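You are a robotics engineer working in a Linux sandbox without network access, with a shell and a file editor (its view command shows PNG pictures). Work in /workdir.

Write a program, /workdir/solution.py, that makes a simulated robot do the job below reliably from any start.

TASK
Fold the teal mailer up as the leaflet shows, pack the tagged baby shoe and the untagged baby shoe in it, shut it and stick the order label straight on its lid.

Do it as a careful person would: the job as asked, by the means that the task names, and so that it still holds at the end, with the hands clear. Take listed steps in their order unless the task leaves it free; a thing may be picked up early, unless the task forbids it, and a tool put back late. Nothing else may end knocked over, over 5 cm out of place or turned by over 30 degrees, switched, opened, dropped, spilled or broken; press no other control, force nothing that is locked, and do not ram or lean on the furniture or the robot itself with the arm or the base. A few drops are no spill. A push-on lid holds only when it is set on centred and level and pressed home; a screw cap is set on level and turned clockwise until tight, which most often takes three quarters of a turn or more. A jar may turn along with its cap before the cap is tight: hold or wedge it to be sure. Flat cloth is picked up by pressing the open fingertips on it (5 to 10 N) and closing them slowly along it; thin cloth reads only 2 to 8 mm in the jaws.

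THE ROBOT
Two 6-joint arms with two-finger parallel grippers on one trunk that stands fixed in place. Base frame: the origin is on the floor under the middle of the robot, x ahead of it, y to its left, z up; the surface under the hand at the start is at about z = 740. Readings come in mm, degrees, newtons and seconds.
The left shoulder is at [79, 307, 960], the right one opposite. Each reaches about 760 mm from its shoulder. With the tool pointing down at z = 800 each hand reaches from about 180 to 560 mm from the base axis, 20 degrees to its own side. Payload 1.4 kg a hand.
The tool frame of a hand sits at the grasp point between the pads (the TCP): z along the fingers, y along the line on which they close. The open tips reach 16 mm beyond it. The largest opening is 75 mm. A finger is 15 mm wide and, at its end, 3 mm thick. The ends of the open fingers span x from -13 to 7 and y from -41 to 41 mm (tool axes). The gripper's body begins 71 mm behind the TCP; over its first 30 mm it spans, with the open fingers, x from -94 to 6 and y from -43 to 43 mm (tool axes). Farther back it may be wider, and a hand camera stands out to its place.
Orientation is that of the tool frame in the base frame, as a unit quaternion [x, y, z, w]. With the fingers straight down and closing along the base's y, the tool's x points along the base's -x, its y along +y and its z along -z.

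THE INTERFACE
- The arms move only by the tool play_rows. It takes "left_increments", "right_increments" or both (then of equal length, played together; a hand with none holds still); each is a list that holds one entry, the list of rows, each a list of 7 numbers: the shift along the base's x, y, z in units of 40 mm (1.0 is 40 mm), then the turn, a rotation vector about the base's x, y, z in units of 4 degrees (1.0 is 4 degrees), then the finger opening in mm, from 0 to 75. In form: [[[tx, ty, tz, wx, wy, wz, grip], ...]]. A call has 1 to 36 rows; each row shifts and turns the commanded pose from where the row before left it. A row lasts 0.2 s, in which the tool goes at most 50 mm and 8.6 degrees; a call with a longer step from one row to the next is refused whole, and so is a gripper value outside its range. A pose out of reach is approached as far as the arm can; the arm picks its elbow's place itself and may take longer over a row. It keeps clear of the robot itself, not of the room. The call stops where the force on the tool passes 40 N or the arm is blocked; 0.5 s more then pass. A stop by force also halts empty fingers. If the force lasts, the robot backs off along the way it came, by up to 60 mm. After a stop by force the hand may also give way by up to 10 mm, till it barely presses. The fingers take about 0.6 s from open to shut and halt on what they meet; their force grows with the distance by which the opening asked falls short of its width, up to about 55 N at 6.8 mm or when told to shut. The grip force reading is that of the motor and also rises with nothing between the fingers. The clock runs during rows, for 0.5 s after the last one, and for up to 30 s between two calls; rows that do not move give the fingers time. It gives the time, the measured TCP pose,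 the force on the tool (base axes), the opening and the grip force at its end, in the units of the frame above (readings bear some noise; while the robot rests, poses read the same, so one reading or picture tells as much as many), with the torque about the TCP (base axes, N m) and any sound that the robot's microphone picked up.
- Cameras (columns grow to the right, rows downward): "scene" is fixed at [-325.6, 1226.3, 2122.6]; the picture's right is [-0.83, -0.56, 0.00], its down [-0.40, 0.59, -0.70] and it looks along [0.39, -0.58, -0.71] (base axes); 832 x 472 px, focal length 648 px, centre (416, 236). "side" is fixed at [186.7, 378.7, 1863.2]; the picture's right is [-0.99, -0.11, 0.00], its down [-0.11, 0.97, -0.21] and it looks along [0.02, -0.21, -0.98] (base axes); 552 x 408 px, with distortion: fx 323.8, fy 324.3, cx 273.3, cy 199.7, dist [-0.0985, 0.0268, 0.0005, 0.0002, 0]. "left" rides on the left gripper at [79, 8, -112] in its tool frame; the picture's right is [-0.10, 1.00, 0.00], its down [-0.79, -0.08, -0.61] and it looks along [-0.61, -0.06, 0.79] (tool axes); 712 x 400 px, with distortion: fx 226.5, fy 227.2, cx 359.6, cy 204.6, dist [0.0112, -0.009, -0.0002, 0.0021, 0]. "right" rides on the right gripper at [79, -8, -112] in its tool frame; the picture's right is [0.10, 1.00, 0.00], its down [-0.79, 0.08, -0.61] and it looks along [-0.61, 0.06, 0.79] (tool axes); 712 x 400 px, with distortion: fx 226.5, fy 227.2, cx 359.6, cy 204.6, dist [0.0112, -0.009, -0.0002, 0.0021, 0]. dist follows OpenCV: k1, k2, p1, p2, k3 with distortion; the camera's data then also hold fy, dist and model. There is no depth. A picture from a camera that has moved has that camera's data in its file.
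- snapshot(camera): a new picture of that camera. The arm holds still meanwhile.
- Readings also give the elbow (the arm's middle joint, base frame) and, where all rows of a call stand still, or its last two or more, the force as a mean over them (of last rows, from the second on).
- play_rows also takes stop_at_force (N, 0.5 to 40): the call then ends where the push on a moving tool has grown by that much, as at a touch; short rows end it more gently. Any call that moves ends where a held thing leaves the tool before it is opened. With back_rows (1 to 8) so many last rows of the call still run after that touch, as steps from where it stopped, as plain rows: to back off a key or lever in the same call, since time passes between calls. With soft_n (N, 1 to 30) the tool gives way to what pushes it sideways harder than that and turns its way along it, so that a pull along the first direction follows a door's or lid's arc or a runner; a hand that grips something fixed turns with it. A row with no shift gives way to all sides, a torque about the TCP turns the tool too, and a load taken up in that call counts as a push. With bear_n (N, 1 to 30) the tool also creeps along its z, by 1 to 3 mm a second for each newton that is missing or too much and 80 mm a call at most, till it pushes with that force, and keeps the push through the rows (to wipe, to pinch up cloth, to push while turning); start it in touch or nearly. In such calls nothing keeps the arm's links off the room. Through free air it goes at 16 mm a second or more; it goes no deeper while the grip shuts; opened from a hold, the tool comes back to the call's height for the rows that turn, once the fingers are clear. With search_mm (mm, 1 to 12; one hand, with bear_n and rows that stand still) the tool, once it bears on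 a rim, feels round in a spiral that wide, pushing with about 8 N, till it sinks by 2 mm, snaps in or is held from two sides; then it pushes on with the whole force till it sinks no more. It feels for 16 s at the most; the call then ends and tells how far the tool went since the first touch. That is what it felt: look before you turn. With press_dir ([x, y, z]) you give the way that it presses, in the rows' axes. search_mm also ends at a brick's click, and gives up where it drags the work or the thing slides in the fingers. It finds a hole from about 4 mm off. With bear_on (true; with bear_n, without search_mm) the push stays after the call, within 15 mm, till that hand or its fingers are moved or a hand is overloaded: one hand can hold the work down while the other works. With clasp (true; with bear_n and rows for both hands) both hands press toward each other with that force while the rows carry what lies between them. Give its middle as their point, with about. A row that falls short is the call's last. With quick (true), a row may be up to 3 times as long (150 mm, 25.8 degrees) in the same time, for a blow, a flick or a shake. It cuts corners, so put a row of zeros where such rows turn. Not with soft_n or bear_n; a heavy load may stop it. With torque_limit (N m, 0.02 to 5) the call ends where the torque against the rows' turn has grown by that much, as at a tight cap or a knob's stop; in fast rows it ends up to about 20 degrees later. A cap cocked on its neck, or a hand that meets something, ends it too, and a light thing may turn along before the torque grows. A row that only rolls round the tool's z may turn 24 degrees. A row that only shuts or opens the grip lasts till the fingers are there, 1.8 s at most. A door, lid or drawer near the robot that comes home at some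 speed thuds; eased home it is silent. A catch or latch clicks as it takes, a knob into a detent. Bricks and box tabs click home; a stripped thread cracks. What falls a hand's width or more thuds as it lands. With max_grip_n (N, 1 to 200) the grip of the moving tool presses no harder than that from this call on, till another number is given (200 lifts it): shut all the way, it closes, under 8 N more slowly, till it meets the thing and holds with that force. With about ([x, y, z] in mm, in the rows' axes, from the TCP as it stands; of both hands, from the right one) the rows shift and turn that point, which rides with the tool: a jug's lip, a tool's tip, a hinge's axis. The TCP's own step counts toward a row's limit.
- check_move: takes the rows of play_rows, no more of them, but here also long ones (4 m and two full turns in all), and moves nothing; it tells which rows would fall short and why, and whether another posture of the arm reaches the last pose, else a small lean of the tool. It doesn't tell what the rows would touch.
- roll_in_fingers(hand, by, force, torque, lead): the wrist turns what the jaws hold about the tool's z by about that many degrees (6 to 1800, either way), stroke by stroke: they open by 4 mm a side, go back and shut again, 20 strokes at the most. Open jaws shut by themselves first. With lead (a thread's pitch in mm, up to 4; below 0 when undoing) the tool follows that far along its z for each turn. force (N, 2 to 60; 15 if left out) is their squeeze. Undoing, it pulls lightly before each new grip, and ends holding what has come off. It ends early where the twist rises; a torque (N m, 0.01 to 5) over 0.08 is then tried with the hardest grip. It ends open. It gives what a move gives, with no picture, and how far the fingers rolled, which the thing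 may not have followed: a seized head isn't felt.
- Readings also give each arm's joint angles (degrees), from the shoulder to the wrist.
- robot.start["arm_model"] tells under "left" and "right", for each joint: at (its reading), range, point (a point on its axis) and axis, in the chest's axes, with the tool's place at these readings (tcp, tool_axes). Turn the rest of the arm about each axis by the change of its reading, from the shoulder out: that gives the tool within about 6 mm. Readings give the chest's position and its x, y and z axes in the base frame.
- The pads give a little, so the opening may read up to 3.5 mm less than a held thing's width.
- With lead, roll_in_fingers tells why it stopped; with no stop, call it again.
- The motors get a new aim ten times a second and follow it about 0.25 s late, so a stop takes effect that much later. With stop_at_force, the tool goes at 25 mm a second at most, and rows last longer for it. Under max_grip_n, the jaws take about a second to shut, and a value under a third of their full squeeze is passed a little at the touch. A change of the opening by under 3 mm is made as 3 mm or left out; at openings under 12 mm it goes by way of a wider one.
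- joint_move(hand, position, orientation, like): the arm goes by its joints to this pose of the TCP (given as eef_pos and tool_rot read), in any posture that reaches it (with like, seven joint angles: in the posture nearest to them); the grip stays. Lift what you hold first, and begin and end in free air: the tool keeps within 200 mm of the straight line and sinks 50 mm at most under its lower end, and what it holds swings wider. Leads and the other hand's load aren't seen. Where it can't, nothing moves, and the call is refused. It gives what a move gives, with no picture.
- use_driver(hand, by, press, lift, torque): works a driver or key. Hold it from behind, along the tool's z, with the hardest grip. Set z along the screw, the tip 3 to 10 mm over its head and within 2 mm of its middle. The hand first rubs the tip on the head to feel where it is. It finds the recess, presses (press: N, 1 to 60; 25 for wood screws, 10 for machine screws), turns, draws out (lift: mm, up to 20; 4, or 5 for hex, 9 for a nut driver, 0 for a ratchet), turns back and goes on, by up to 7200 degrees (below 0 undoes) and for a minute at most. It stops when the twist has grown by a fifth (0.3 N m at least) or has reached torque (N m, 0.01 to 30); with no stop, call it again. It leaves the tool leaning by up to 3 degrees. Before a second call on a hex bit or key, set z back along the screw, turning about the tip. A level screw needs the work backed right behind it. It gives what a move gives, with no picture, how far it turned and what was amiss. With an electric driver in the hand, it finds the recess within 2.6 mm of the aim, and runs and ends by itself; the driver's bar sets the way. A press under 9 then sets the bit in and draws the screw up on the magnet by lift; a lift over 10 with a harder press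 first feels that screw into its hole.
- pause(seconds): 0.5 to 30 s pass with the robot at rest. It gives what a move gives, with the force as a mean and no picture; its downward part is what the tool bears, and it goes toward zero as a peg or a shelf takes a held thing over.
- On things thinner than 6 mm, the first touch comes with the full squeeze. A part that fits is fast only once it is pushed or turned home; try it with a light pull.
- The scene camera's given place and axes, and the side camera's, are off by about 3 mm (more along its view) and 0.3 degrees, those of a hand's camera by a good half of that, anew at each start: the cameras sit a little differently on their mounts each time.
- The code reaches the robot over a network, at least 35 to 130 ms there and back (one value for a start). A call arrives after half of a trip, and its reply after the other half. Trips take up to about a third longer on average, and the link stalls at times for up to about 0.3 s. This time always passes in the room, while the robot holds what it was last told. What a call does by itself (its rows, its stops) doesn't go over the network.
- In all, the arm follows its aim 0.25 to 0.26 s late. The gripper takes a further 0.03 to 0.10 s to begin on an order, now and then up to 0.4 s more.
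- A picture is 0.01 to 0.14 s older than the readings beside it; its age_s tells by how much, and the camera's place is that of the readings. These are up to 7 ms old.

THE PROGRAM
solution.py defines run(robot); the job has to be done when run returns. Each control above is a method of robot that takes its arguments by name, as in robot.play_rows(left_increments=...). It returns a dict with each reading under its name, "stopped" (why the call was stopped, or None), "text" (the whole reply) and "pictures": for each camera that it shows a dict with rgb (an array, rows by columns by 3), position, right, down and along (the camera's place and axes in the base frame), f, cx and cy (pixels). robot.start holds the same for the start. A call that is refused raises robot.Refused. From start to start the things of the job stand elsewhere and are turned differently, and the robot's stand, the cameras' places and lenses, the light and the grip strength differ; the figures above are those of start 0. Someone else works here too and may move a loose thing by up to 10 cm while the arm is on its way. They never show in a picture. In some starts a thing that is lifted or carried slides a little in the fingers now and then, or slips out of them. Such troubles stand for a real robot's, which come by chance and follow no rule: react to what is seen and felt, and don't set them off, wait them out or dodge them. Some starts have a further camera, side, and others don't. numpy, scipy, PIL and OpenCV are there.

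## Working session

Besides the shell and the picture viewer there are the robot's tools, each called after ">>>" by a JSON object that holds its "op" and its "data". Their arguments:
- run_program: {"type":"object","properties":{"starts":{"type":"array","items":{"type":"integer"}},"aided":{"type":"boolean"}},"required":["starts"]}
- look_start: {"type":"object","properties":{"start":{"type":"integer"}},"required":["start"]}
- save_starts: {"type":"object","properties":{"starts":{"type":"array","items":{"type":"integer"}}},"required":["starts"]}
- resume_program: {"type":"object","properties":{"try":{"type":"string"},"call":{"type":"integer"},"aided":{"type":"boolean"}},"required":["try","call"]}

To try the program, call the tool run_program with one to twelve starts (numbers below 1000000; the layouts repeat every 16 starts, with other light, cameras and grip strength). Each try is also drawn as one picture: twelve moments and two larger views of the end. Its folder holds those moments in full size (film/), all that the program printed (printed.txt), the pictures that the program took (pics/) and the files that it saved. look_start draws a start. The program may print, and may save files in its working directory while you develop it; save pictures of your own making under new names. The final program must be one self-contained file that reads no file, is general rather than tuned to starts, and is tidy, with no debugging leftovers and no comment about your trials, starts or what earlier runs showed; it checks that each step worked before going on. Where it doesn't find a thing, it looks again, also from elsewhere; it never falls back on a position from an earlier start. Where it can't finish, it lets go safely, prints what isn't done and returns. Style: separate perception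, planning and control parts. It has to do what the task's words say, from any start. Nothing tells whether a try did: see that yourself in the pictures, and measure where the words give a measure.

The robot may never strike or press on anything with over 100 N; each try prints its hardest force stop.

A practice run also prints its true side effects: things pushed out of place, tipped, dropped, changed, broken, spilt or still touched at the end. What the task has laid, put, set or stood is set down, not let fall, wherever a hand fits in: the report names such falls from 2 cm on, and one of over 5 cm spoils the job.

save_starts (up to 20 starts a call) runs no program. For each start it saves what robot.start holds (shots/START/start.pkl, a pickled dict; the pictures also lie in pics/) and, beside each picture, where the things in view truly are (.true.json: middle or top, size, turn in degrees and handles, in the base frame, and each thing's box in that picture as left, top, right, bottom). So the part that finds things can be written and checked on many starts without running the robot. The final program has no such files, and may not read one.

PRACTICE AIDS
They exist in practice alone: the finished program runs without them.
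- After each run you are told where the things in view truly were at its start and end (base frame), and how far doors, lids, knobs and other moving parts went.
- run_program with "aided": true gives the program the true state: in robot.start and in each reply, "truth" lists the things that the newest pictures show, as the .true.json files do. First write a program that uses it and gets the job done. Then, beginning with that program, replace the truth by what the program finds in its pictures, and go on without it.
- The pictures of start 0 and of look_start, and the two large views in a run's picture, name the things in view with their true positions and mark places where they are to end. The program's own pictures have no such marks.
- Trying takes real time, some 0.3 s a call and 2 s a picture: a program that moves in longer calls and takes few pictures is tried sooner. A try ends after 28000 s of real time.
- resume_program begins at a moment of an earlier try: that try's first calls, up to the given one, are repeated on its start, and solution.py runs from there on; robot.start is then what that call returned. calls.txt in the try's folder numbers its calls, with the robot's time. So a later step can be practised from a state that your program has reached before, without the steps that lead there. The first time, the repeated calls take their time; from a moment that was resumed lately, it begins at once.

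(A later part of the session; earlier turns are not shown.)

```bash
cd /workdir && cat src/d_recipes.py
```

```text
# =============================================================================
# Planning: the moves of each step, in the mailer's frame
# =============================================================================

class Way:
    """A waypoint: tool pose, finger opening, and the force (N) that a point of the tool is to exert."""

    def __init__(self, tool, opening, push=(0, 0, 0), point=TIP):
        self.tool, self.opening = tool, opening
        self.push, self.point = np.asarray(push, float), np.asarray(point, float)

    def on(self, frame):
        return Way(frame @ self.tool, self.opening, frame[:3, :3] @ self.push, self.point)

    def lifted(self, height):
        return Way(shift(z=height) @ self.tool, self.opening)

    def opened(self, opening):
        return Way(self.tool, opening, self.push, self.point)


def attitude(inward=0.0, ahead=0.0, yaw=0.0):
    """Tool rotation on a bench: fingers down and closing along x, turned by yaw, then pointed inward and ahead."""
    return spin((ahead, inward, 0)) @ spin(Z * yaw) @ facing(-Z, -Y)


class Bench:
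    """A hand's own axes at the mailer: x toward its side, y away from the robot; the left hand's are mirrored."""

    def __init__(self, hand, lid_side=None):
        self.hand = hand
        self.axes = spin(Z * -90 * SIDE.get(lid_side, 0)) @ np.diag([-SIDE[hand], 1, 1])
        self.mirror = np.array([1, -SIDE[hand], 1])

    def way(self, rotation, point, target, opening, push=(0, 0, 0)):
        """The waypoint that puts a point of the tool on a target."""
        point = self.mirror * point
        return Way(place(self.axes @ rotation * self.mirror, point, self.axes @ target), opening,
                   self.axes @ push, point)

    def locate(self, tool, point):
        return apply(tool, self.mirror * point) @ self.axes


def ray(angle, run=X):
    """Direction of a panel that is folded up by this angle."""
    return run * cosd(angle) + Z * sind(angle)


def crease_moment(angle, stiffness):
    """Moment (N mm) that folds a fresh crease so far."""
    return stiffness * min(angle, 0.45 * angle + 5.5)


def by(hand, ways):
    """Ways paired with their hand. Each move lists its telling ways so, for choosing where to make it."""
    return [(hand, way) for way in ways]


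class Press:
    """Closed fingers that bear straight down on a spot."""

    def __init__(self, bench, rotation, spot, force, height=CARD):
        self.hand, self.spot = bench.hand, bench.axes @ (*spot, height)
        touch = bench.way(rotation, TIP, (*spot, height), 0)
        self.hover = touch.lifted(45)
        self.landing = [touch.lifted(3)] + [Way(touch.tool, 0, -f * Z) for f in (1, 3, 6, force)]

    def braced(self, push):
        """The press, leaning against a push of the other hand."""
        return Way(self.landing[-1].tool, 0, self.landing[-1].push - push)

    def ways(self):
        return by(self.hand, self.landing[-1:])


class Flap:
    """A flat panel that the closed fingers prise up by its edge, so far that it stays a little raised."""

    TOP = 44.0

    def __init__(self, name, bench, holder, hinge, run, length, stiffness, rotation=attitude()):
        self.name, self.bench, self.hand, self.holder = name, bench, bench.hand, holder
        self.hinge, self.run = np.array([*hinge, 0.0]), np.array([*run, 0.0])
        self.length, self.stiffness, self.rotation = length, stiffness, rotation
        self.creases = [name]
        self.edge = bench.axes @ (self.hinge + length * self.run)
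        self.inward = bench.axes @ -self.run
        self.grip = 3.0 + max(stiffness, 1.7)
        self.hover = self.prise(length + 12, 0).lifted(60)

    def slope(self, mailer):
        return sum(mailer.folds[name] for name in self.creases)

    def finger(self, outward, above=0.0):
        """A point at the lower corner of the fingers' ends, so far outward from between the jaws."""
        corner = np.clip(-20 * self.rotation[2, 0], -5, 5)
        return np.array([corner, np.sign(self.rotation[:, 1] @ self.run) * outward, TIP[2] - above])

    def way(self, finger, opening, lean, radius, angle, radial, across):
        """A finger at a radius and angle about the crease, pushing toward the crease and across the card."""
        push = across * ray(angle + 90, self.run) - radial * ray(angle, self.run)
        return self.bench.way(spin(np.cross(Z, self.run) * lean) @ self.rotation, finger,
                              self.hinge + radius * ray(angle, self.run), opening, push)

    def prise(self, radius, angle, radial=0.0, across=0.0):
        """The fingers lean over the card as it rises, which keeps its edge on their flank."""
        return self.way(self.finger(-3), 0, -4 - 0.6 * np.clip(angle, 0, 32), radius, angle, radial, across)

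    def radius(self, tool):
        return np.hypot(*np.array([self.run, Z]) @ (self.bench.locate(tool, self.finger(-3)) - self.hinge))

    def landing(self, overhangs):
        """Down beside the edge: on the table, or just below the card where that overhangs the table."""
        if overhangs:
            return [self.prise(self.length + 7, -5)]
        return [self.prise(self.length + 7, 0, across=-force) for force in (1, 2.5, 5)]

    def catching(self, overhangs):
        if overhangs:
            return [self.prise(self.length, -5, self.grip)]
        return [self.prise(self.length, 0, self.grip + 3, -5), self.prise(self.length, 0, self.grip, -1)]

    def lifting(self, radius):
        return [self.prise(radius, angle, self.grip * np.interp(angle, (20, 60), (1, 0.6)),
                           crease_moment(angle, self.stiffness) / self.length)
                for angle in np.linspace(0, self.TOP, 7)]

    def leaving(self, radius):
        return [self.prise(radius + 2, self.TOP), self.prise(radius + 16, self.TOP - 8), self.hover]

    def ways(self):
        return self.holder.ways() + by(self.hand, [self.hover, self.landing(False)[0], *self.lifting(self.length)[::3]])


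class FoldedFlap(Flap):
    """One finger of the open jaws then folds the flap far over, so that it springs back to about upright."""

    def __init__(self, *flap, last, press, rest, leans=(10, 30)):
        super().__init__(*flap)
        self.last, self.press, self.rest, self.leans = last, press, rest, leans

    def sweep(self, radius, angle, radial=0.0, across=0.0, progress=0.0, above=0.0, opening=40.0):
        return self.way(self.finger(opening / 2, above), opening, np.interp(progress, (0, 1), self.leans),
                        radius, angle, radial, across)

    def behind(self, angle):
        """The finger beside the raised edge, which is to meet it a little above the tip."""
        above = min(12.0, self.length * sind(angle) - 2)
        return self.sweep(self.length, angle, above=above).on(shift(*(-12 * self.inward))), above

    def sweeping(self, start):
        """From behind the raised flap over to its last angle."""
        above, radius = self.behind(start)[1], self.length - 13
        ways = [self.sweep(self.length, angle, np.interp(angle, (25, 55, 85), (self.grip - 1.3, 2, 0)),
                           crease_moment(angle, self.stiffness) / self.length, (angle - start) / 130,
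                           np.interp(angle, (start, 85), (above, 12)))
                for angle in np.linspace(start, 85, 6)]
        stages = [(angle, 0) for angle in np.linspace(100, self.last, 4)] + [(self.last, self.press)]
        return ways + [self.sweep(radius, angle, 0, crease_moment(angle, self.stiffness) / radius + extra,
                                  (angle - start) / 130, opening=np.interp(angle, (100, 140), (40, 22)))
                       for angle, extra in stages]

    def returning(self):
        radius = self.length - 13
        clear = self.sweep(radius + 8, 70, progress=0.3)
        return [self.sweep(radius, self.last - 10, progress=1, opening=22),
                self.sweep(radius + 4, 120, progress=0.6, opening=34), clear, clear.lifted(70)]

    def ways(self):
        return super().ways() + by(self.hand, self.sweeping(20)[::2] + self.returning()[-1:])


def first_folds(lid_side):
    """Front wall, far wing, near wing and tuck flap of a blank whose lid points to that side."""
    lid, front = Bench(lid_side, lid_side), Bench(OTHER[lid_side], lid_side)
    on_base, on_lid = Press(lid, attitude(40), (30, -30), 20), Press(front, attitude(45), (-155, -10), 14)
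    wings = [FoldedFlap(f"{side} wing", lid, on_lid, (195, sign * WING_X), (0, sign), WING_END - WING_X, 2.0,
                        attitude(20, 0, 90), leans=(9, 9), last=175, press=6, rest=93)
             for side, sign in ((OTHER[lid_side], 1), (lid_side, -1))]
    return [FoldedFlap("front", front, on_base, (WALL_Y, -30), (1, 0), WALL_H, 3.0, last=152, press=2.5, rest=77),
            *wings,
            FoldedFlap("tuck", lid, on_lid, (TUCK_Y, -10), (1, 0), TUCK_END - TUCK_Y, 3.0, last=172, press=2, rest=91)]


class BackWall:
    """The hand pinches the near wing and steers the lid so that it folds the back wall."""

    OVER = ((8, -8), (20, -20), (35, -35), (50, -48), (70, -62), (90, -75), (110, -88), (125, -100), (140, -112),
            (150, -121))
    BACK = ((130, -108, 0.65), (105, -85, 0.35), (82, -64, 0))
    RESULT = {"back": 63, "lid": -65}

    def __init__(self, lid_side):
        self.hand, self.bench = lid_side, Bench(lid_side, lid_side)
        self.holder = Press(Bench(OTHER[lid_side], lid_side), attitude(22), (20, -10), 20)

    def way(self, wall, lid, share=1.0, opening=0.0):
        target = (WALL_Y, -77, CARD / 2) + WALL_H * ray(wall) + 92 * ray(wall + lid) + 33 * ray(wall + lid + 90)
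        force = share * (crease_moment(wall, 3) + crease_moment(-lid, 3) + 20) / WALL_H
        return self.bench.way(attitude(36 - wall - lid, 0, 90), np.zeros(3), target, opening, force * ray(wall + 90))

    def folding(self, start):
        return [self.way(wall, lid) for wall, lid in self.OVER if wall > start]

    def returning(self):
        return [self.way(*stage) for stage in self.BACK]

    def ways(self):
        return self.holder.ways() + by(self.hand, self.folding(0)[::2] + self.returning())


class Ear:
    """The hand pinches an ear from above and twists it inward."""

    def __init__(self, hand, wall):
        self.hand, self.bench, self.wall, self.name = hand, Bench(hand), wall, f"{hand} {wall} ear"
        self.holder = Press(Bench(OTHER[hand]), attitude(25), (175, -20), 14)
        self.sign, self.radius, self.height, self.tilt, self.first, self.lean = {
            "front": (-1, 34, 44, 0, 20, 12), "back": (1, 48, 46, 10, 0, 8)}[wall]

    def way(self, angle, opening=0.0, aside=0.0):
        up, along = ear_axes(self.sign, self.lean, angle)
        target = (EAR_X, self.sign * (WALL_Y + aside), CARD / 2) + self.height * up + self.radius * along
        rotation = facing(-up * cosd(self.tilt) - along * sind(self.tilt), along * self.sign)
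        return self.bench.way(rotation, np.zeros(3), target, opening)

    def astride(self, wall_angle, ear_angle):
        """The open jaws about the ear as it stands."""
        angle = max(self.first, ear_angle)
        aside = 40 * (cosd(wall_angle) - sind(self.lean)) + self.radius * sind(angle - ear_angle + 2)
        return self.way(angle, 50, 0.6 * aside), self.way(angle)

    def twisting(self, start):
        return [self.way(angle) for angle in np.linspace(max(self.first, start), 150, 8)[1:]]

    def returning(self):
        return [self.way(angle) for angle in (126, 102, 78)]

    def ways(self):
        return self.holder.ways() + by(self.hand, [self.astride(70, -5)[0].lifted(30), *self.twisting(0)[::2]])


def ear_axes(sign, lean, angle):
    """Directions of an ear's crease and of the ear itself, on a wall that leans outward."""
    inward = np.array([0, -sign * cosd(lean), sind(lean)])
    return ray(90 - lean, sign * Y), X * cosd(angle) + inward * sind(angle)


def on_inner_wall(outer, rolled, radius, y):
    """A point of the inner wall, for the outer wall's angle and that of each of the two creases above it."""
    return ((SIDE_X, y, CARD / 2) + (TOP_X - SIDE_X) * ray(outer) + (INNER_X - TOP_X) * ray(outer + rolled)
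            + radius * ray(outer + 2 * rolled))


class OuterWall(Flap):
    """The side panel is taken up by its edge, pinched, and pulled upright once, so that it stays half raised."""

    Y_AT = -8.0

    def __init__(self, hand):
        holder = {"right": Press(Bench("left"), attitude(30, 0, 90), (25, -5), 16),
                  "left": Press(Bench("right"), attitude(15), (25, -30), 16)}[hand]
        super().__init__(f"{hand} outer", Bench(hand), holder, (146.2, self.Y_AT), (1, 0), INNER_END - 146.2, 1.2)
        self.creases = [self.name, f"{hand} top", f"{hand} inner"]
        self.result = {f"{hand} outer": 38, f"{hand} top": 10, f"{hand} inner": 15}

    def astride(self, target, opening, lean=10.0, push=(0, 0, 0)):
        return self.bench.way(attitude(lean), (0, -opening / 2, 0), target, opening, push)

    def reaching(self, slope):
        return [self.astride((215, self.Y_AT, 45), 45), self.astride((213, self.Y_AT, self.edge_height(slope)), 45)]

    def edge_height(self, slope):
        return max(18.0, self.length * sind(slope))

    def gathering(self, slope):
        stages = ((0, 12, 45, 10, 0.2), (5, 20, 45, 10, 0.4), (14, 27, 32, 6, 0.6), (25, 31, 16, 3, 0.6))
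        touch = self.astride((146.2 + self.length * cosd(slope), self.Y_AT, self.edge_height(slope)), 45, 10, -X)
        return [touch] + [self.astride(on_inner_wall(outer, rolled, 57, self.Y_AT), opening, lean,
                                       force * ray(outer + 2 * rolled + 90) - ray(outer + 2 * rolled) * lean / 10)
                          for outer, rolled, opening, lean, force in stages if outer + 2 * rolled > slope]

    def pinch(self, outer, rolled, share=1.0):
        return self.bench.way(attitude(90 - outer - 2 * rolled), np.zeros(3),
                              on_inner_wall(outer, rolled, 57, self.Y_AT), 0,
                              share * crease_moment(outer, 2) / WALL_H * ray(outer + 90))

    def raising(self):
        return [self.pinch(*stage) for stage in ((40, 24), (55, 17), (70, 11), (86, 5), (65, 8, 0.5), (42, 12, 0))]

    def ways(self):
        return super().ways() + by(self.hand, self.reaching(0) + self.raising()[::2])


class Uprights:
    """One hand holds the front wall upright; the other draws the back wall up by its ear, then bears on both ears."""

    FINGER = (0, -39, 16)

    def __init__(self, hand):
        self.hand, self.helper = hand, OTHER[hand]

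    def pinch(self, height=28.0, opening=0.0, force=0.0):
        return Bench(self.hand).way(attitude(30, 0, 90), TIP, (45, -WALL_Y, height), opening, -force * Z)

    def on_ear(self, lean, push=(0, 0, 0), inward=0.0, ahead=-2.0):
        up, along = ear_axes(1, lean, 79)
        target = (EAR_X - inward, WALL_Y, CARD / 2) + 55.2 * up + 23 * along
        return Bench(self.helper).way(attitude(18, ahead, 90), self.FINGER, target, 75, push)

    def drawing(self, lean):
        return [self.on_ear(lean).lifted(3), self.on_ear(lean, -Z), self.on_ear(lean - 1, (-0.4, -0.5, -2.5), 1),
                self.on_ear(lean - 5, (-1, -1, -3.5), 4), self.on_ear(12, (-1, -0.8, -4), 4)]

    def bearing(self, tool):
        """The rest of the way, with a sideways push that corrects the finger's drift so far."""
        aside = -1 + np.clip(0.2 * (83.5 - Bench(self.helper).locate(tool, self.FINGER)[0]), -1.5, 1.5)
        last = self.on_ear(-1, (aside, 0, -9), 4, 0)
        return [self.on_ear(6, (aside, -0.6, -4), 4), self.on_ear(0, (aside, -0.3, -5), 4, 0),
                Way(last.tool, 75, last.push)]

    def ways(self):
        return by(self.hand, [self.pinch()]) + by(self.helper, [self.on_ear(30), self.on_ear(0)])


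class InnerWall:
    """One finger pushes the side upright, both roll the inner wall down, clamp it and push its tabs home."""

    Y_AT = -20.0

    def __init__(self, hand, first):
        self.name, self.hand, self.bench = f"{hand} inner", hand, Bench(hand)
        self.uprights = Uprights(hand) if first else None
        self.holder = None if first else Press(Bench(OTHER[hand]), attitude(20, 12), (26, -25), 14)
        self.result = {f"{hand} outer": 90, f"{hand} top": 88, f"{hand} inner": 92, "front": 90, "back": 91,
                       f"{hand} front ear": 90, f"{hand} back ear": 90}
        self.hover = self.inner_finger((190, self.Y_AT, 125), 30, 0)

    def inner_finger(self, target, lean, opening, push=(0, 0, 0)):
        return self.bench.way(attitude(lean), (0, opening / 2 + 3, 16), target, opening, push)

    def outer_finger(self, height, lean, opening, down=0.0, inward=1.0):
        return self.bench.way(attitude(lean, np.interp(lean, (0, 20), (12, 0))), (0, -max(opening, 6) / 2, 16),
                              (86.8, self.Y_AT, height), opening, (-inward, 0, -down))

    def reaching(self):
        return [self.inner_finger((185, self.Y_AT, 66), 35, 0)]

    def raising(self, rolled_already=0.0):
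        stages = ((33, 12, 38, 5, 0), (45, 17, 44, 20, 0.3), (58, 19, 50, 38, 0.5), (70, 20, 55, 48, 0.7),
                  (80, 21, 55, 48, 1), (90, 21, 55, 48, 1.2))
        return [self.inner_finger(on_inner_wall(outer, max(rolled, rolled_already), 39, self.Y_AT), lean, opening,
                                  force * ray(outer + 2 * rolled + 90))
                for outer, rolled, lean, opening, force in stages]

    def rolling(self):
        return [self.outer_finger(*stage) for stage in ((50, 38, 48, 1, 1.2), (49, 18, 44, 2, 1.2),
                                                        (42, 4, 39, 2.5, 1.2), (28, 0, 31, 2.5, 1.2), (15, 0, 22, 2))]

    def clamp(self, down=0.0):
        return self.outer_finger(14, 0, 0, down)

    def astride(self, height, opening):
        return self.bench.way(attitude(0, 12), TIP, (EAR_X, self.Y_AT - max(0, height - 13) / 12, height), opening)

    def ways(self):
        ways = by(self.hand, self.reaching() + self.raising()[::2] + self.rolling()[::2])
        return ways + (self.uprights or self.holder).ways()


EARS = [Ear(hand, wall) for hand in ("right", "left") for wall in ("front", "back")]
OUTER_WALLS = [OuterWall("right"), OuterWall("left")]
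INNER_WALLS = [InnerWall("right", first=True), InnerWall("left", first=False)]

BOX_HEIGHT = 61.0
LABEL_PLACE = shift(*LABEL_ON_LID, BOX_HEIGHT)


class Lid:
    """One hand's closed fingers bring the lid over; the other steadies the box, then guides the tuck flap in."""

    RESULT = {"lid": 90, "tuck": 90, "left wing": 90, "right wing": 90}

    def __init__(self, hand):
        self.hand, self.helper = hand, OTHER[hand]

    @staticmethod
    def on_lid(ajar, along, above, x):
        return (x, WALL_Y, 59) + along * ray(ajar, -Y) + above * ray(ajar + 90, -Y)

    def pinch(self, height=47.0, opening=0.0, force=0.0, x=40.0, y=-WALL_Y):
        return Bench(self.helper).way(attitude(60, 0, 90), TIP, (x, y, height), opening, (0, force / 4, -force))

    def unpinching(self):
        return [self.pinch(70, 14, x=62), self.pinch(72, 0, x=65, y=-100)]

    def push(self, ajar, slant=None, share=1.0, off=0.0, aside=0.0):
        """The fingers on the lid when it is so far ajar; they push at a slant from straight down."""
        slant = ajar if slant is None else slant
        along, x = np.interp(ajar, (60, 100), (68, 76)), np.interp(ajar, (100, 150), (15, 35))
        force = share * 3 * (8 + 0.45 * max(0, 147 - ajar)) / along / cosd(ajar - slant)
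        above = 1.5 + off + max(0, -cosd(ajar)) * (0.6 * (WING_X - x) + 3)
        rotation = attitude(np.interp(ajar, (50, 88), (45, 68)), np.interp(ajar, (110, 150), (0, 12)))
        return Bench(self.hand).way(rotation, (5, 0, 16), self.on_lid(ajar, along, above, x + aside), 0,
                                    -force * ray(slant + 90, -Y))

    def raising(self, start):
        stages = ((140,), (125,), (110,), (92, 75), (86, 60), (78, 45), (72, 36))
        return [self.push(start)] + [self.push(*stage) for stage in stages if stage[0] < start]

    def lowering(self):
        return [self.push(58, 22), self.push(48, 14)]

    def guide(self, ajar, fold, radius, force=0.0, off=0.0):
        """The helper's fingers on the outside of the tuck flap."""
        outward = ray(ajar - fold + 90, -Y)
        target = self.on_lid(ajar, TUCK_Y - LID_Y, 0, -5) + radius * ray(ajar - fold, -Y) + (4 + off) * outward
        return Bench(self.helper).way(attitude(45, 10, 90), TIP, target, 0, -force * outward)

    def tucking(self):
        """The ways of both hands."""
        guides = ((46, 91, 36), (44, 102, 36, 0.9), (42, 112, 36, 1.6), (34, 112, 36, 1.6), (26, 112, 36, 1.6),
                  (18, 108, 27, 1.6), (18, 100, 22, 0, 30))
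        pushes = ((48, 14), (44, 25), (42, 35), (34, 30), (26, 26), (15, 18, 1.4), (12, 0, 1.4))
        return {self.helper: [self.guide(*stage) for stage in guides],
                self.hand: [self.push(*stage) for stage in pushes]}

    def closing(self):
        return [self.push(6, 0, 1.5), self.push(0, 0, 1.5), self.push(0, 0, 3)]

    def ways(self):
        return (by(self.hand, [self.push(154, share=0, off=14, aside=100), *self.raising(154)[::2], self.push(0)])
                + by(self.helper, [self.pinch(), self.unpinching()[-1], self.guide(46, 91, 36, off=25)]))


class LabelGrip:
    """A pinch on the label's free end; its ways lie in the label's frame."""

    PITCH, DEPTH, HANG = 35.0, 34.0, 41.0
    FREE = LABEL_LENGTH / 2 + DEPTH

    def __init__(self, hand, skew, camera_side):
        self.hand, self.helper, self.skew, self.camera_side = hand, OTHER[hand], skew, camera_side

    def way(self, y, z, opening, pitch=PITCH, by_lower_finger=False):
        rotation = spin(ray(90 - pitch, Y) * self.skew) @ facing(ray(-pitch, Y), X * self.camera_side)
        lower = -np.sign(rotation[:, 1] @ (Y + Z)) * opening / 2 * by_lower_finger
        return Way(place(rotation, TIP + lower * Y, (0, y, z)), opening)

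    def hover(self):
        return self.way(-70, 8, 24)

    def pinch(self):
        return self.way(-self.DEPTH, 2, 24)

    def peeling(self):
        return [self.way(-28, 24, 0), self.way(-15, 55, 0), self.way(-15, 75, 0)]

    def label_in_tool(self):
        """Frame of the label as it hangs from the fingers."""
        return invert(self.way(0, 0, 0).tool) @ turn(X, -self.HANG) @ shift(y=self.DEPTH)

    def load(self):
        """Spheres that cover the label, in the tool's frame."""
        return np.c_[apply(self.label_in_tool(), raised(rectangle(-22, 22, 0, 35))), np.full(4, 8.0)]

    def laying(self):
        """The label's far end meets the lid first and stays put while the rest is let down."""
        return [self.way(LABEL_LENGTH / 2 - self.FREE * cosd(angle), self.FREE * sind(angle), 0)
                for angle in (self.HANG, 33, 25, 16, 9)]

    def unsticking(self):
        """The jaws open and tip up, which peels the glue off the lower finger."""
        y = 2 - self.DEPTH
        return ([self.way(y, 10, 0)] + [self.way(y, 8, 16, by_lower_finger=True)] * 2
                + [self.way(y + 2, 4, 16, 55, True), self.way(y + 2, 4, 10, 70, True)])

    def withdrawing(self):
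        y = 2 - self.DEPTH
        return [self.way(y - 30, 4, 10, 70, True), self.way(y - 30, 50, 10, 60)]

    def press(self, x, y, force):
        """The helper bears on a spot of the label's place on the lid; its way lies in the mailer's frame."""
        spot = (-SIDE[self.helper] * (LABEL_ON_LID[0] + x), LABEL_ON_LID[1] + y)
        return Press(Bench(self.helper), attitude(55, -20, 60), spot, force, BOX_HEIGHT)

    def steadying(self):
        return self.press(SIDE[self.hand] * (LABEL_WIDTH / 2 + 22), -6, 6)

    def ways(self):
        return (by(self.hand, [way.on(LABEL_PLACE) for way in self.laying()[::4] + self.withdrawing()])
                + by(self.helper, [self.press(20, 35, 0).hover, self.press(20, -35, 0).hover, self.steadying().hover]))
```

```bash
cd /workdir && cat src/b_mailer.py src/d_routes.py
```

```text
# =============================================================================
# The things
# =============================================================================

# The mailer's frame lies at the middle of its base, x to its right, y toward the lid.
CARD = 1.7
WALL_Y, WALL_H = 62.0, 58.1
SIDE_X, TOP_X, INNER_X, INNER_END = 85.9, 143.9, 148.6, 205.5
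EAR_X, EAR_END = 83.3, 140.8
LID_Y, TUCK_Y, TUCK_END = 120.1, 241.8, 294.8
WING_X, WING_END = 77.4, 127.5

_FRONT = [(0, -108.8), (4.5, -109.7), (8.2, -112.2), (10.6, -115.8), (11.5, -120.1), (EAR_X, -120.1)]
_EAR = [(EAR_X, 118.9), (117, 116.4), (EAR_END, 103.1), (EAR_END, 64.0)]
_INNER = [(INNER_X, -59.7), (INNER_END, -56.9), (INNER_END, 56.9), (INNER_X, 59.7)]
_WING = [(80, 121.5), (95.6, 129.5), (107.6, 141.3), (118.9, 158.1), (WING_END, 175.3), (WING_END, 220),
         (WING_X, 237.8)]
_TUCK = [(73.4, TUCK_Y), (73.4, 273), (71, 283), (64.4, 290.9), (53, TUCK_END), (0, TUCK_END)]


def mirrored(half):
    """A symmetric outline from its right half, counter-clockwise."""
    half = np.array(half, float)
    return np.vstack([half, (half * (-1, 1))[::-1][half[::-1, 0] > 0]])


BLANK_OUTLINE = mirrored(_FRONT + [(x, -y) for x, y in _EAR] + [(TOP_X, -WALL_Y)] + _INNER + [(TOP_X, WALL_Y)]
                         + _EAR[::-1] + _WING + _TUCK)


def _panels():
    """Name -> (parent, a point on the crease, the way the flat panel runs from it, corners)."""
    panels = {
        "base": (None, (0, 0), (0, 0), mirrored([(SIDE_X, -WALL_Y), (SIDE_X, WALL_Y)])),
        "front": ("base", (0, -WALL_Y), (0, -1), mirrored(_FRONT + [(EAR_X, -WALL_Y)])),
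        "back": ("base", (0, WALL_Y), (0, 1), mirrored([(EAR_X, WALL_Y), (EAR_X, LID_Y)])),
        "lid": ("back", (0, LID_Y), (0, 1), mirrored([(WING_X, LID_Y), (WING_X, TUCK_Y)])),
        "tuck": ("lid", (0, TUCK_Y), (0, 1), mirrored(_TUCK))}
    ear = np.array(_EAR + [(EAR_X, 64.0)])
    halves = {
        "front ear": ("front", EAR_X, (ear * (1, -1))),
        "back ear": ("back", EAR_X, ear[::-1]),
        "outer": ("base", SIDE_X, [(SIDE_X, -WALL_Y), (TOP_X, -WALL_Y), (TOP_X, WALL_Y), (SIDE_X, WALL_Y)]),
        "top": ("outer", TOP_X, [(TOP_X, -60.0), (INNER_X, -59.7), (INNER_X, 59.7), (TOP_X, 60.0)]),
        "inner": ("top", INNER_X, _INNER),
        "wing": ("lid", WING_X, [(WING_X, 121.5)] + _WING)}
    for hand in HANDS:
        sign = -SIDE[hand]
        for name, (parent, x, corners) in halves.items():
            parent = parent if parent in panels else f"{hand} {parent}"
            panels[f"{hand} {name}"] = (parent, (sign * x, 0), (sign, 0), (np.array(corners) * (sign, 1))[::sign])
    return panels


PANELS = _panels()
PANEL_CORNERS = [raised(panel[3], CARD / 2) for panel in PANELS.values()]


class Mailer:
    """Where the mailer lies and how far each of its creases is folded."""

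    def __init__(self, frame, folds=None):
        self.frame = frame
        self.folds = dict.fromkeys(PANELS, 0.0) | (folds or {})

    def with_folds(self, folds):
        return Mailer(self.frame, self.folds | folds)

    def frames(self):
        """For each panel the pose that takes its place in the flat blank to the room."""
        frames = {None: self.frame}
        for name, (parent, crease, run, _) in PANELS.items():
            frames[name] = frames[parent] @ turn((run[1], -run[0], 0), self.folds[name], (*crease, CARD / 2))
        return np.array([frames[name] for name in PANELS])

    def polygons(self):
        return [apply(frame, corners) for frame, corners in zip(self.frames(), PANEL_CORNERS)]

    def boxes(self):
        return [(frame, corners.min(0) - Z, corners.max(0) + Z) for frame, corners in zip(self.frames(), PANEL_CORNERS)]

    def moved_to(self, frame):
        return Mailer(frame, self.folds)


SHOE_LENGTH, SHOE_WIDTH, SHOE_HEIGHT = 111.0, 41.0, 41.0

# The label's frame lies at its middle, y along its long side, away from the end that overhangs the feeder.
LABEL_WIDTH, LABEL_LENGTH, LABEL_ON_LID = 60.0, 85.0, (19.0, 0.0)
FEEDER_HEIGHT = 75.0
FEEDER_TOP = rectangle(-60, 60, -18, 100)
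LEAFLET_LEAN = 25.0


def shoe_box(frame):
    half = np.array([SHOE_LENGTH, SHOE_WIDTH]) / 2
    return frame, (*-half, 0), (*half, SHOE_HEIGHT)


class Room:
    """What stands on the table, and where the table ends; until that is seen, anything may stand anywhere."""

    def __init__(self, outline=None, leaflet_foot=640.0, label=None, shoes=()):
        self.outline, self.leaflet_foot, self.label, self.shoes = outline, leaflet_foot, label, list(shoes)

    def support(self, point):
        """How far a point lies inside the table's edge."""
        return cv2.pointPolygonTest(self.outline, (float(point[0]), float(point[1])), True)

    def fixtures(self):
        leaflet = (shift(self.leaflet_foot, 0, TABLE_Z) @ turn(Y, LEAFLET_LEAN), (0, -900, -50), (300, 900, 380))
        if self.label is None:
            return [leaflet, (shift(z=TABLE_Z), (0, -2000, 0), (2000, 2000, FEEDER_HEIGHT + 20))]
        return [leaflet, (self.label, (*FEEDER_TOP[0], -FEEDER_HEIGHT), (*FEEDER_TOP[2], 0)),
                (self.label, (-LABEL_WIDTH / 2, -LABEL_LENGTH / 2, -2), (LABEL_WIDTH / 2, 0, 3))]

    def shoe_boxes(self, without=None):
        return [shoe_box(frame) for frame in self.shoes if frame is not without]


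# =============================================================================
# Planning: where to work, and how to get there
# =============================================================================

STAND = [(np.eye(4), (-400, -440, 850), (155, 440, 895)), (np.eye(4), (-400, -150, 0), (70, 150, 890))]
TABLE = (np.eye(4), (0, -2000, 500), (2000, 2000, TABLE_Z))
FACING_AWAY = -90.0


def shortfall(value, wanted):
    """Penalty for a value that falls short."""
    return np.maximum(0.0, wanted - value) ** 2 / 10


def nearer_hand(frame):
    return "left" if frame[1, 3] > 0 else "right"


def spheres_at(hand, way):
    return arm_spheres(hand, inverse(hand, way.tool), way.opening)


def free_room(spheres, obstacles):
    return min(obstacles.clearance(spheres[BELOW_ELBOW]), own_gap(spheres))


def strain(model, way, obstacles):
    """Penalty of a waypoint for a stretched arm, joints near their limits and a hand near the table or obstacles."""
    q = model.joints(way.tool)
    margin, spheres = joint_margin(q), model.spheres(q, way.opening)
    body = spheres[PALM.start:HAND.stop]
    return (shortfall(margin, 14) + 100 * (margin < 1) + shortfall(q[2], 52) / 3
            + shortfall(free_room(spheres, obstacles), 25) + 3 * shortfall((body[:, 2] - body[:, 3]).min() - TABLE_Z, 10))


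def spread_out(points, count):
    """Numbers of so many points, picked to lie far from each other."""
    distances = np.linalg.norm(points - points.mean(0), axis=1)
    picked = []
    for _ in range(min(count, len(points))):
        picked.append(int(distances.argmax()))
        distances = np.linalg.norm(points[:, None] - points[picked], axis=2).min(1)
    return picked


def rest_way(hand):
    """Where a hand waits, out of the other's way and looking down on its side of the table."""
    return Way(place(spin(Z * -SIDE[hand] * 10) @ DOWN, TIP, (290, SIDE[hand] * 380, TABLE_Z + 195)), 75)


def outward_way(hand, x=400.0, y=230.0):
    """A hand's camera looks out over its own side of the table."""
    return Way(place(spin(Z * SIDE[hand] * 60) @ DOWN, TIP, (x, SIDE[hand] * y, TABLE_Z + 180)), 75)


def viewpoints():
    """Hands and places from which to look for a thing that is missing."""
    for hand in HANDS:
        yield hand, outward_way(hand)
        yield hand, Bench(hand).way(attitude(10, 15, 40), TIP, (80, 0, 190), 75).on(planar(400, 0, FACING_AWAY))
        yield hand, outward_way(hand, 470, 380)
        yield hand, outward_way(hand, 280, 380)
        yield hand, rest_way(hand)


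def plan_travel(model, start, goal, obstacles, other_arm, load):
    """Steps (joint angles, opening) from one waypoint to another, and the least gap to the other arm."""
    def rise(way, height):
        lift = max(0.0, TABLE_Z + height - apply(way.tool, TIP)[2])
        steps = np.linspace(0, lift, int(np.ceil(lift / 22)) + 1)
        return [(model.reach(way.lifted(step).tool), way.opening) for step in steps]

    def swing(a, b):
        count = int(max(np.abs(a - b).max() / 4, gap(forward(model.hand, a), forward(model.hand, b))[0] / 22)) + 1
        return [(q, goal.opening) for q in np.linspace(a, b, count + 1)[1:]]

    def gaps(q, opening):
        arm = model.spheres(q, opening)
        spheres = np.vstack([arm[BELOW_ELBOW], carried(model.tool_at(q), load)]) if len(load) else arm[BELOW_ELBOW]
        return obstacles.clearance(spheres), own_gap(arm), clearance(spheres, other_arm)

    best = (np.inf,)
    rest = model.joints(rest_way(model.hand).tool)
    for by_rest, height in itertools.product((False, True), (0, 60, 100, 140, 180, 220)):
        up, down = rise(start, height), rise(goal, height)[::-1]
        stops = [up[-1][0]] + [rest] * by_rest + [down[0][0]]
        across = [step for a, b in zip(stops, stops[1:]) for step in swing(a, b)]
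        hurry = 2.0 * (len(up) + len(down)) + len(across)
        if hurry < best[0]:
            found = np.array([gaps(*step) for step in up[1:] + across + down[1:]])
            cost = hurry + shortfall(found.min(1), 30).sum()
            if cost < best[0]:
                best = (cost, up + up[-1:] + across[1::2] + down[:1] + down, found[:, 2].min())
    return best[1:]


def calibration_ways(model, picture, blank, obstacles, heights, count, posture):
    """Places, far apart in joint space, from which a hand's camera sees much of the blank."""
    outline = apply(blank, outline_samples(BLANK_OUTLINE, 30.0)[0])
    middle = planar(*apply(blank, 60 * Y)[:2], FACING_AWAY)
    ways, joints, seen = [], [], []
    for inward, ahead, yaw, *target in itertools.product((0, 25, 48), (-6, 10, 25), (-25, 15, 55, 95),
                                                         (-40, 70, 180, 290), (-90, 0, 70), heights):
        way = Bench(model.hand).way(attitude(inward, ahead, yaw), TIP, target, 75).on(middle)
        q = inverse(model.hand, way.tool)
        if joint_margin(q) > 10 and q[1] > -28 and free_room(arm_spheres(model.hand, q, 75), obstacles) > 35:
            ways.append(way)
            joints.append(q)
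            seen.append(picture.shows(picture.project(outline, way.tool @ model.mount)).mean())
    good = np.flatnonzero(np.array(seen) >= min(0.6, np.percentile(seen, 75)))
    left = list(good[spread_out(np.array(joints)[good] * (1.5, 1.5, 1, 1, 1, 0.6), count)])
    ordered = []
    while left:
        left.sort(key=lambda index: -np.abs(joints[index] - posture).max())
        posture = joints[left[-1]]
        ordered.append(ways[left.pop()])
    return ordered


def rim_of(mailer):
    """Points all over the mailer's rims, in its own frame."""
    frames = mailer.moved_to(np.eye(4)).frames()[RIM_PANEL[::5]]
    return np.einsum("nij,nj->ni", frames[:, :3, :3], RIM_POINTS[::5]) + frames[:, :3, 3]


class Stance:
    """The best place for the mailer, near a given heading, for the hands to make some moves at it."""

    def __init__(self, moves, mailer, yaw, room, models):
        self.yaw, self.room, self.models = yaw, room, models
        self.obstacles, self.rim = Blocks(room.fixtures() + STAND), rim_of(mailer)
        self.least_support = -20 if mailer.folds["back"] < 30 else 10
        self.edges = [move.edge for move in moves if isinstance(move, Flap)]
        ways = [pair for move in moves for pair in move.ways()]
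        features = [np.r_[1e4 * SIDE[hand], way.tool[:3, 3], 150 * way.tool[:3, :3].ravel()] for hand, way in ways]
        self.ways = [ways[index] for index in spread_out(np.array(features), 48)]
        self.frame = self.search()
        self.least = self.cost(self.frame)

    def cost(self, frame, bound=np.inf):
        room = self.obstacles.distance(apply(frame, self.rim)).min()
        off_brink = np.array([abs(self.room.support(apply(frame, edge)) - 3) for edge in self.edges])
        cost = (wrap(heading(frame) - self.yaw) ** 2 / 40 + 3 * shortfall(room, 18) + shortfall(room, 40) / 4
                + (6 * shortfall(off_brink, 17) + shortfall(off_brink, 36) / 5).sum()
                + shortfall(min(map(self.room.support, apply(frame, PANEL_CORNERS[0]))), self.least_support))
        for hand, way in self.ways:
            if cost < bound:
                cost += strain(self.models[hand], way.on(frame), self.obstacles)
        return cost

    def search(self):
        best = (np.inf, None)

        def consider(x, y, yaw):
            pull = np.hypot(x - 380, y) / 60
            return min(best, (pull + self.cost(planar(x, y, yaw), best[0] - pull), (x, y, yaw)))

        for aside, y, x in itertools.product((0, -22, 22), sorted(range(-160, 241, 40), key=abs), range(300, 501, 40)):
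            best = consider(x, y, self.yaw + aside)
        for step in (20, 20, 10, 10, 5):
            for move in np.vstack([np.eye(3), -np.eye(3)]) * (step, step, step / 3):
                best = consider(*(best[1] + move))
        return planar(*best[1])

    def room_needed(self):
        """Spheres that cover the hands at their work."""
        return np.vstack([spheres_at(hand, way.on(self.frame))[HAND] for hand, way in self.ways])


def plan_stances(moves, *setting):
    """For each move's name its stance: one for all if there is room for that, else several."""
    stance = Stance(moves, *setting)
    if stance.least < 30 or len(moves) == 1:
        return {move.name: stance for move in moves}
    return plan_stances(moves[:len(moves) // 2], *setting) | plan_stances(moves[len(moves) // 2:], *setting)


def along(frames, spacing):
    """Frames on a route, with a turn of one degree counted as two millimetres."""
    return [blend(a, b, t) for a, b in zip(frames, frames[1:])
            for t in np.linspace(0, 1, int(np.dot(gap(a, b), (1, 2)) / spacing) + 2)[1:]]


def plan_route(mailer, goal, room):
    """Frames through which the mailer slides to a goal, clear of the fixtures and of the table's edge."""
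    obstacles, rim = Blocks(room.fixtures() + STAND), rim_of(mailer)

    def cost(route):
        return 3 * len(route) + sum(1.2 + shortfall(obstacles.distance(apply(frame, rim)).min(), 35) / 2
                                    + shortfall(room.support(apply(frame, 20 * Y)), 70) / 2
                                    for frame in along(route, 25))

    direct = [mailer.frame, goal]
    middle = blend(*direct, 0.5)[:3, 3]
    return min([direct] + [[mailer.frame, pose(blend(*direct, t)[:3, :3], middle + (x, y, 0)), goal]
                           for x, y, t in itertools.product((-70, 0, 70), range(-140, 141, 70), (0, 0.5, 1))], key=cost)


def room_on_route(mailer, route):
    """Spheres that cover the mailer on a route."""
    points = np.vstack([apply(frame, rim_of(mailer)) for frame in route[:1] + along(route, 30)])
    return np.c_[points, np.full(len(points), 15.0)]


class Stroke:
    """Both hands press on the flat blank and slide it along; the ways lie in the base frame.

    The fingers creep on the card, so they go a little too far, and they press on small panels, where they hold best."""

    FORCE = 10.0
    SPOTS = raised(mirrored([(112, -90), (177, 0), (115, 0), (112, 90), (102, 195), (50, 268)]), CARD)

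    def __init__(self, start, goal, spots):
        self.start, self.goal, self.spots = start, goal, spots

    def spot(self, hand, t):
        return apply(blend(self.start, self.goal, t), self.spots[hand])

    def way(self, hand, t, push=(0, 0, 0)):
        out = (self.spot(hand, 0.5) - arm_root(hand)) * (1, 1, 0)
        lean = np.cross(unit(out), Z) * np.interp(np.linalg.norm(out), (240, 480), (0, 32)) - X * SIDE[hand] * 12
        rotation = spin(lean) @ spin(Z * -SIDE[hand] * 20) @ DOWN
        return Way(place(rotation, TIP, self.spot(hand, t)), 0, push)

    def landing(self, hand):
        return [self.way(hand, 0).lifted(4)] + [self.way(hand, 0, -force * Z) for force in (1, 3, self.FORCE)]

    def sliding(self, hand):
        length = max(np.linalg.norm(self.spot(who, 1) - self.spot(who, 0)) for who in HANDS)
        ways = []
        for t in np.linspace(0, 1.08 + 5 / (length + 5), int(length / 30) + 3):
            onward = 100 * (self.spot(hand, t + 0.01) - self.spot(hand, t))
            apart = unit(self.spot(hand, t) - self.spot(OTHER[hand], t))
            ways.append(self.way(hand, t, self.FORCE * (0.52 * onward / (np.linalg.norm(onward) + 2) + apart / 12 - Z)))
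        last = ways[-1].tool
        return ways + [Way(last, 0, -4 * Z), Way(last, 0), Way(last, 0).lifted(15), Way(last, 0).lifted(70)]


def plan_stroke(route, room, models):
    """A stroke over the first part of a route; a shorter one where the hands would be cramped."""
    obstacles, times = Blocks(room.fixtures() + room.shoe_boxes() + STAND), (0, 0.6, 1.2)

    def alone(goal, hand, spot):
        stroke = Stroke(route[0], goal, {hand: spot})
        return sum(strain(models[hand], stroke.way(hand, t).lifted(height), obstacles)
                   + shortfall(room.support(stroke.spot(hand, t)), 35) / 2 for t in times for height in (0, 75)), spot

    def together(goal, choice):
        costs, spots = zip(*choice)
        stroke = Stroke(route[0], goal, dict(zip(HANDS, spots)))
        apart = np.array([stroke.spot("left", t) - stroke.spot("right", t) for t in times])
        return sum(costs) + shortfall(apart[:, 1].min(), 130) + shortfall(np.linalg.norm(apart[0]), 290) / 100, stroke

    distance, angle = gap(*route[:2])
    options = []
    for halvings in range(3):
        goal = blend(*route[:2], 0.5**halvings / np.ceil(max(distance / 220, angle / 52, 1e-3)))
        for choice in itertools.product(*[[alone(goal, hand, spot) for spot in Stroke.SPOTS] for hand in HANDS]):
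            cost, stroke = together(goal, choice)
            options.append((cost + 50 * halvings, stroke))
    return min(options, key=lambda option: option[0])[1]


def plan_carry(mailer, route, room, models):
    """A hand, its pinch on the front wall in the mailer's frame, and as much of a route as it can draw it along."""
    obstacles, frames = Blocks(room.fixtures() + STAND), route[:1] + along(route, 60)
    lean = 90 - mailer.folds["front"]
    options = []
    for hand, side, tilt, x in itertools.product(HANDS, (1, -1), (-15, 0, 20, 35), (-25, 25)):
        rotation = facing(ray(0.6 * lean - 90, Y), side * X) @ spin(Y * -tilt)
        way = Way(pose(rotation, (x, -WALL_Y - 40 * sind(lean), 40)), 36)
        costs = np.cumsum([strain(models[hand], way.on(frame), obstacles) for frame in frames]) + abs(tilt - 15) / 20
        options += [(costs[last] + 40 * np.sqrt(len(frames) - 1 - last), hand, way, frames[1:last + 1])
                    for last in range(1, len(frames))]
    return min(options, key=lambda option: option[0])[1:]


class ShoeGrip:
    """A grip across a shoe's middle, pitched along the shoe; a skew or a roll helps where reach is short."""

    HEIGHT, OPENING = 20.0, 72.0

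    def __init__(self, hand, turned, pitch, skew, roll):
        self.hand = hand
        self.holding = spin(Y * -pitch) @ DOWN
        self.taking = spin(Z * (turned + skew)) @ spin(X * roll) @ self.holding
        self.awkwardness = abs(pitch - 10) / 10 + abs(skew) / 3 + abs(roll) / 1.5

    def take(self, shoe):
        return Way(place(self.taking, TIP, self.HEIGHT * Z), self.OPENING).on(shoe)

    def put(self, spot):
        return Way(place(self.holding, TIP, (self.HEIGHT + 1) * Z), 0).on(spot)

    def load(self):
        """Spheres that cover the held shoe, in the tool's frame."""
        ends = np.array([[-36, 0, 0], [36, 0, 0]]) @ self.holding + TIP
        return beads(*ends, 22, 4)


def plan_shoe_grip(shoe, spots, obstacles, models):
    """The best grip on a shoe that is to go to a spot, given for each hand that may do it."""
    def cost(grip):
        ways = [grip.take(shoe), grip.take(shoe).lifted(70), grip.put(spots[grip.hand])]
        return grip.awkwardness + sum(strain(models[grip.hand], way, obstacles) for way in ways)

    grips = [ShoeGrip(*choice) for choice in
             itertools.product(spots, (0, 180), (-10, 10, 25, 40), (0, -15, 15), (0, -12, 12, -24, 24))]
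    best = (np.inf, None)
    for grip in sorted(grips, key=lambda grip: grip.awkwardness):
        if grip.awkwardness < best[0] and cost(grip) < best[0]:
            best = (cost(grip), grip)
    return best[1]


def box_spots(frame, y):
    """For each hand the frame in which it sets a shoe down in the box."""
    return {hand: frame @ shift(0, y, 1) @ turn(Z, 90 - 90 * SIDE[hand]) for hand in HANDS}


class Packing:
    """The hands that have shoes on their side put them in the box."""

    ROWS = (23.0, -25.0)

    def __init__(self, shoes):
        self.name, self.hands = "shoes", {nearer_hand(shoe) for shoe in shoes}

    def ways(self):
        return [(hand, ShoeGrip(hand, 0, 25, 0, 0).put(box_spots(np.eye(4), y)[hand]).lifted(80))
                for hand in sorted(self.hands) for y in self.ROWS]


def plan_parking(shoe, others, needed, room, models):
    """For the hand on its side, a free spot for a shoe that is in the way."""
    hand = nearer_hand(shoe)
    obstacles, grip = Blocks(room.fixtures() + STAND + others), ShoeGrip(hand, 0, 10, 0, 0)

    def cost(spot):
        ends = apply(spot, [(-60, 0, 0), (60, 0, 0)])
        return (shortfall(Blocks([shoe_box(spot)]).clearance(needed), 60) / 2 + gap(spot, shoe)[0] / 40
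                + strain(models[hand], grip.take(spot), obstacles) + shortfall(obstacles.distance(ends).min(), 45)
                + sum(shortfall(room.support(end), 40) for end in ends))

    return {hand: min((planar(x, SIDE[hand] * y, SIDE[hand] * yaw) for x, y, yaw
                       in itertools.product(range(260, 581, 40), range(300, 661, 40), (0, 60))), key=cost)}


def plan_label_grips(label, room, models):
    """For each side that the camera may be on, the best pinch on the label, with its penalty."""
    hand = nearer_hand(label)
    obstacles = Blocks(room.fixtures()[:1] + STAND)

    def cost(grip):
        return abs(grip.skew) / 4 + sum(strain(models[hand], way.on(label), obstacles)
                                        for way in (grip.hover(), grip.pinch(), grip.peeling()[-1]))

    grips = [min((LabelGrip(hand, skew, side) for skew in range(-32, 33, 8)), key=cost) for side in (1, -1)]
    return [(cost(grip), grip) for grip in grips]
```

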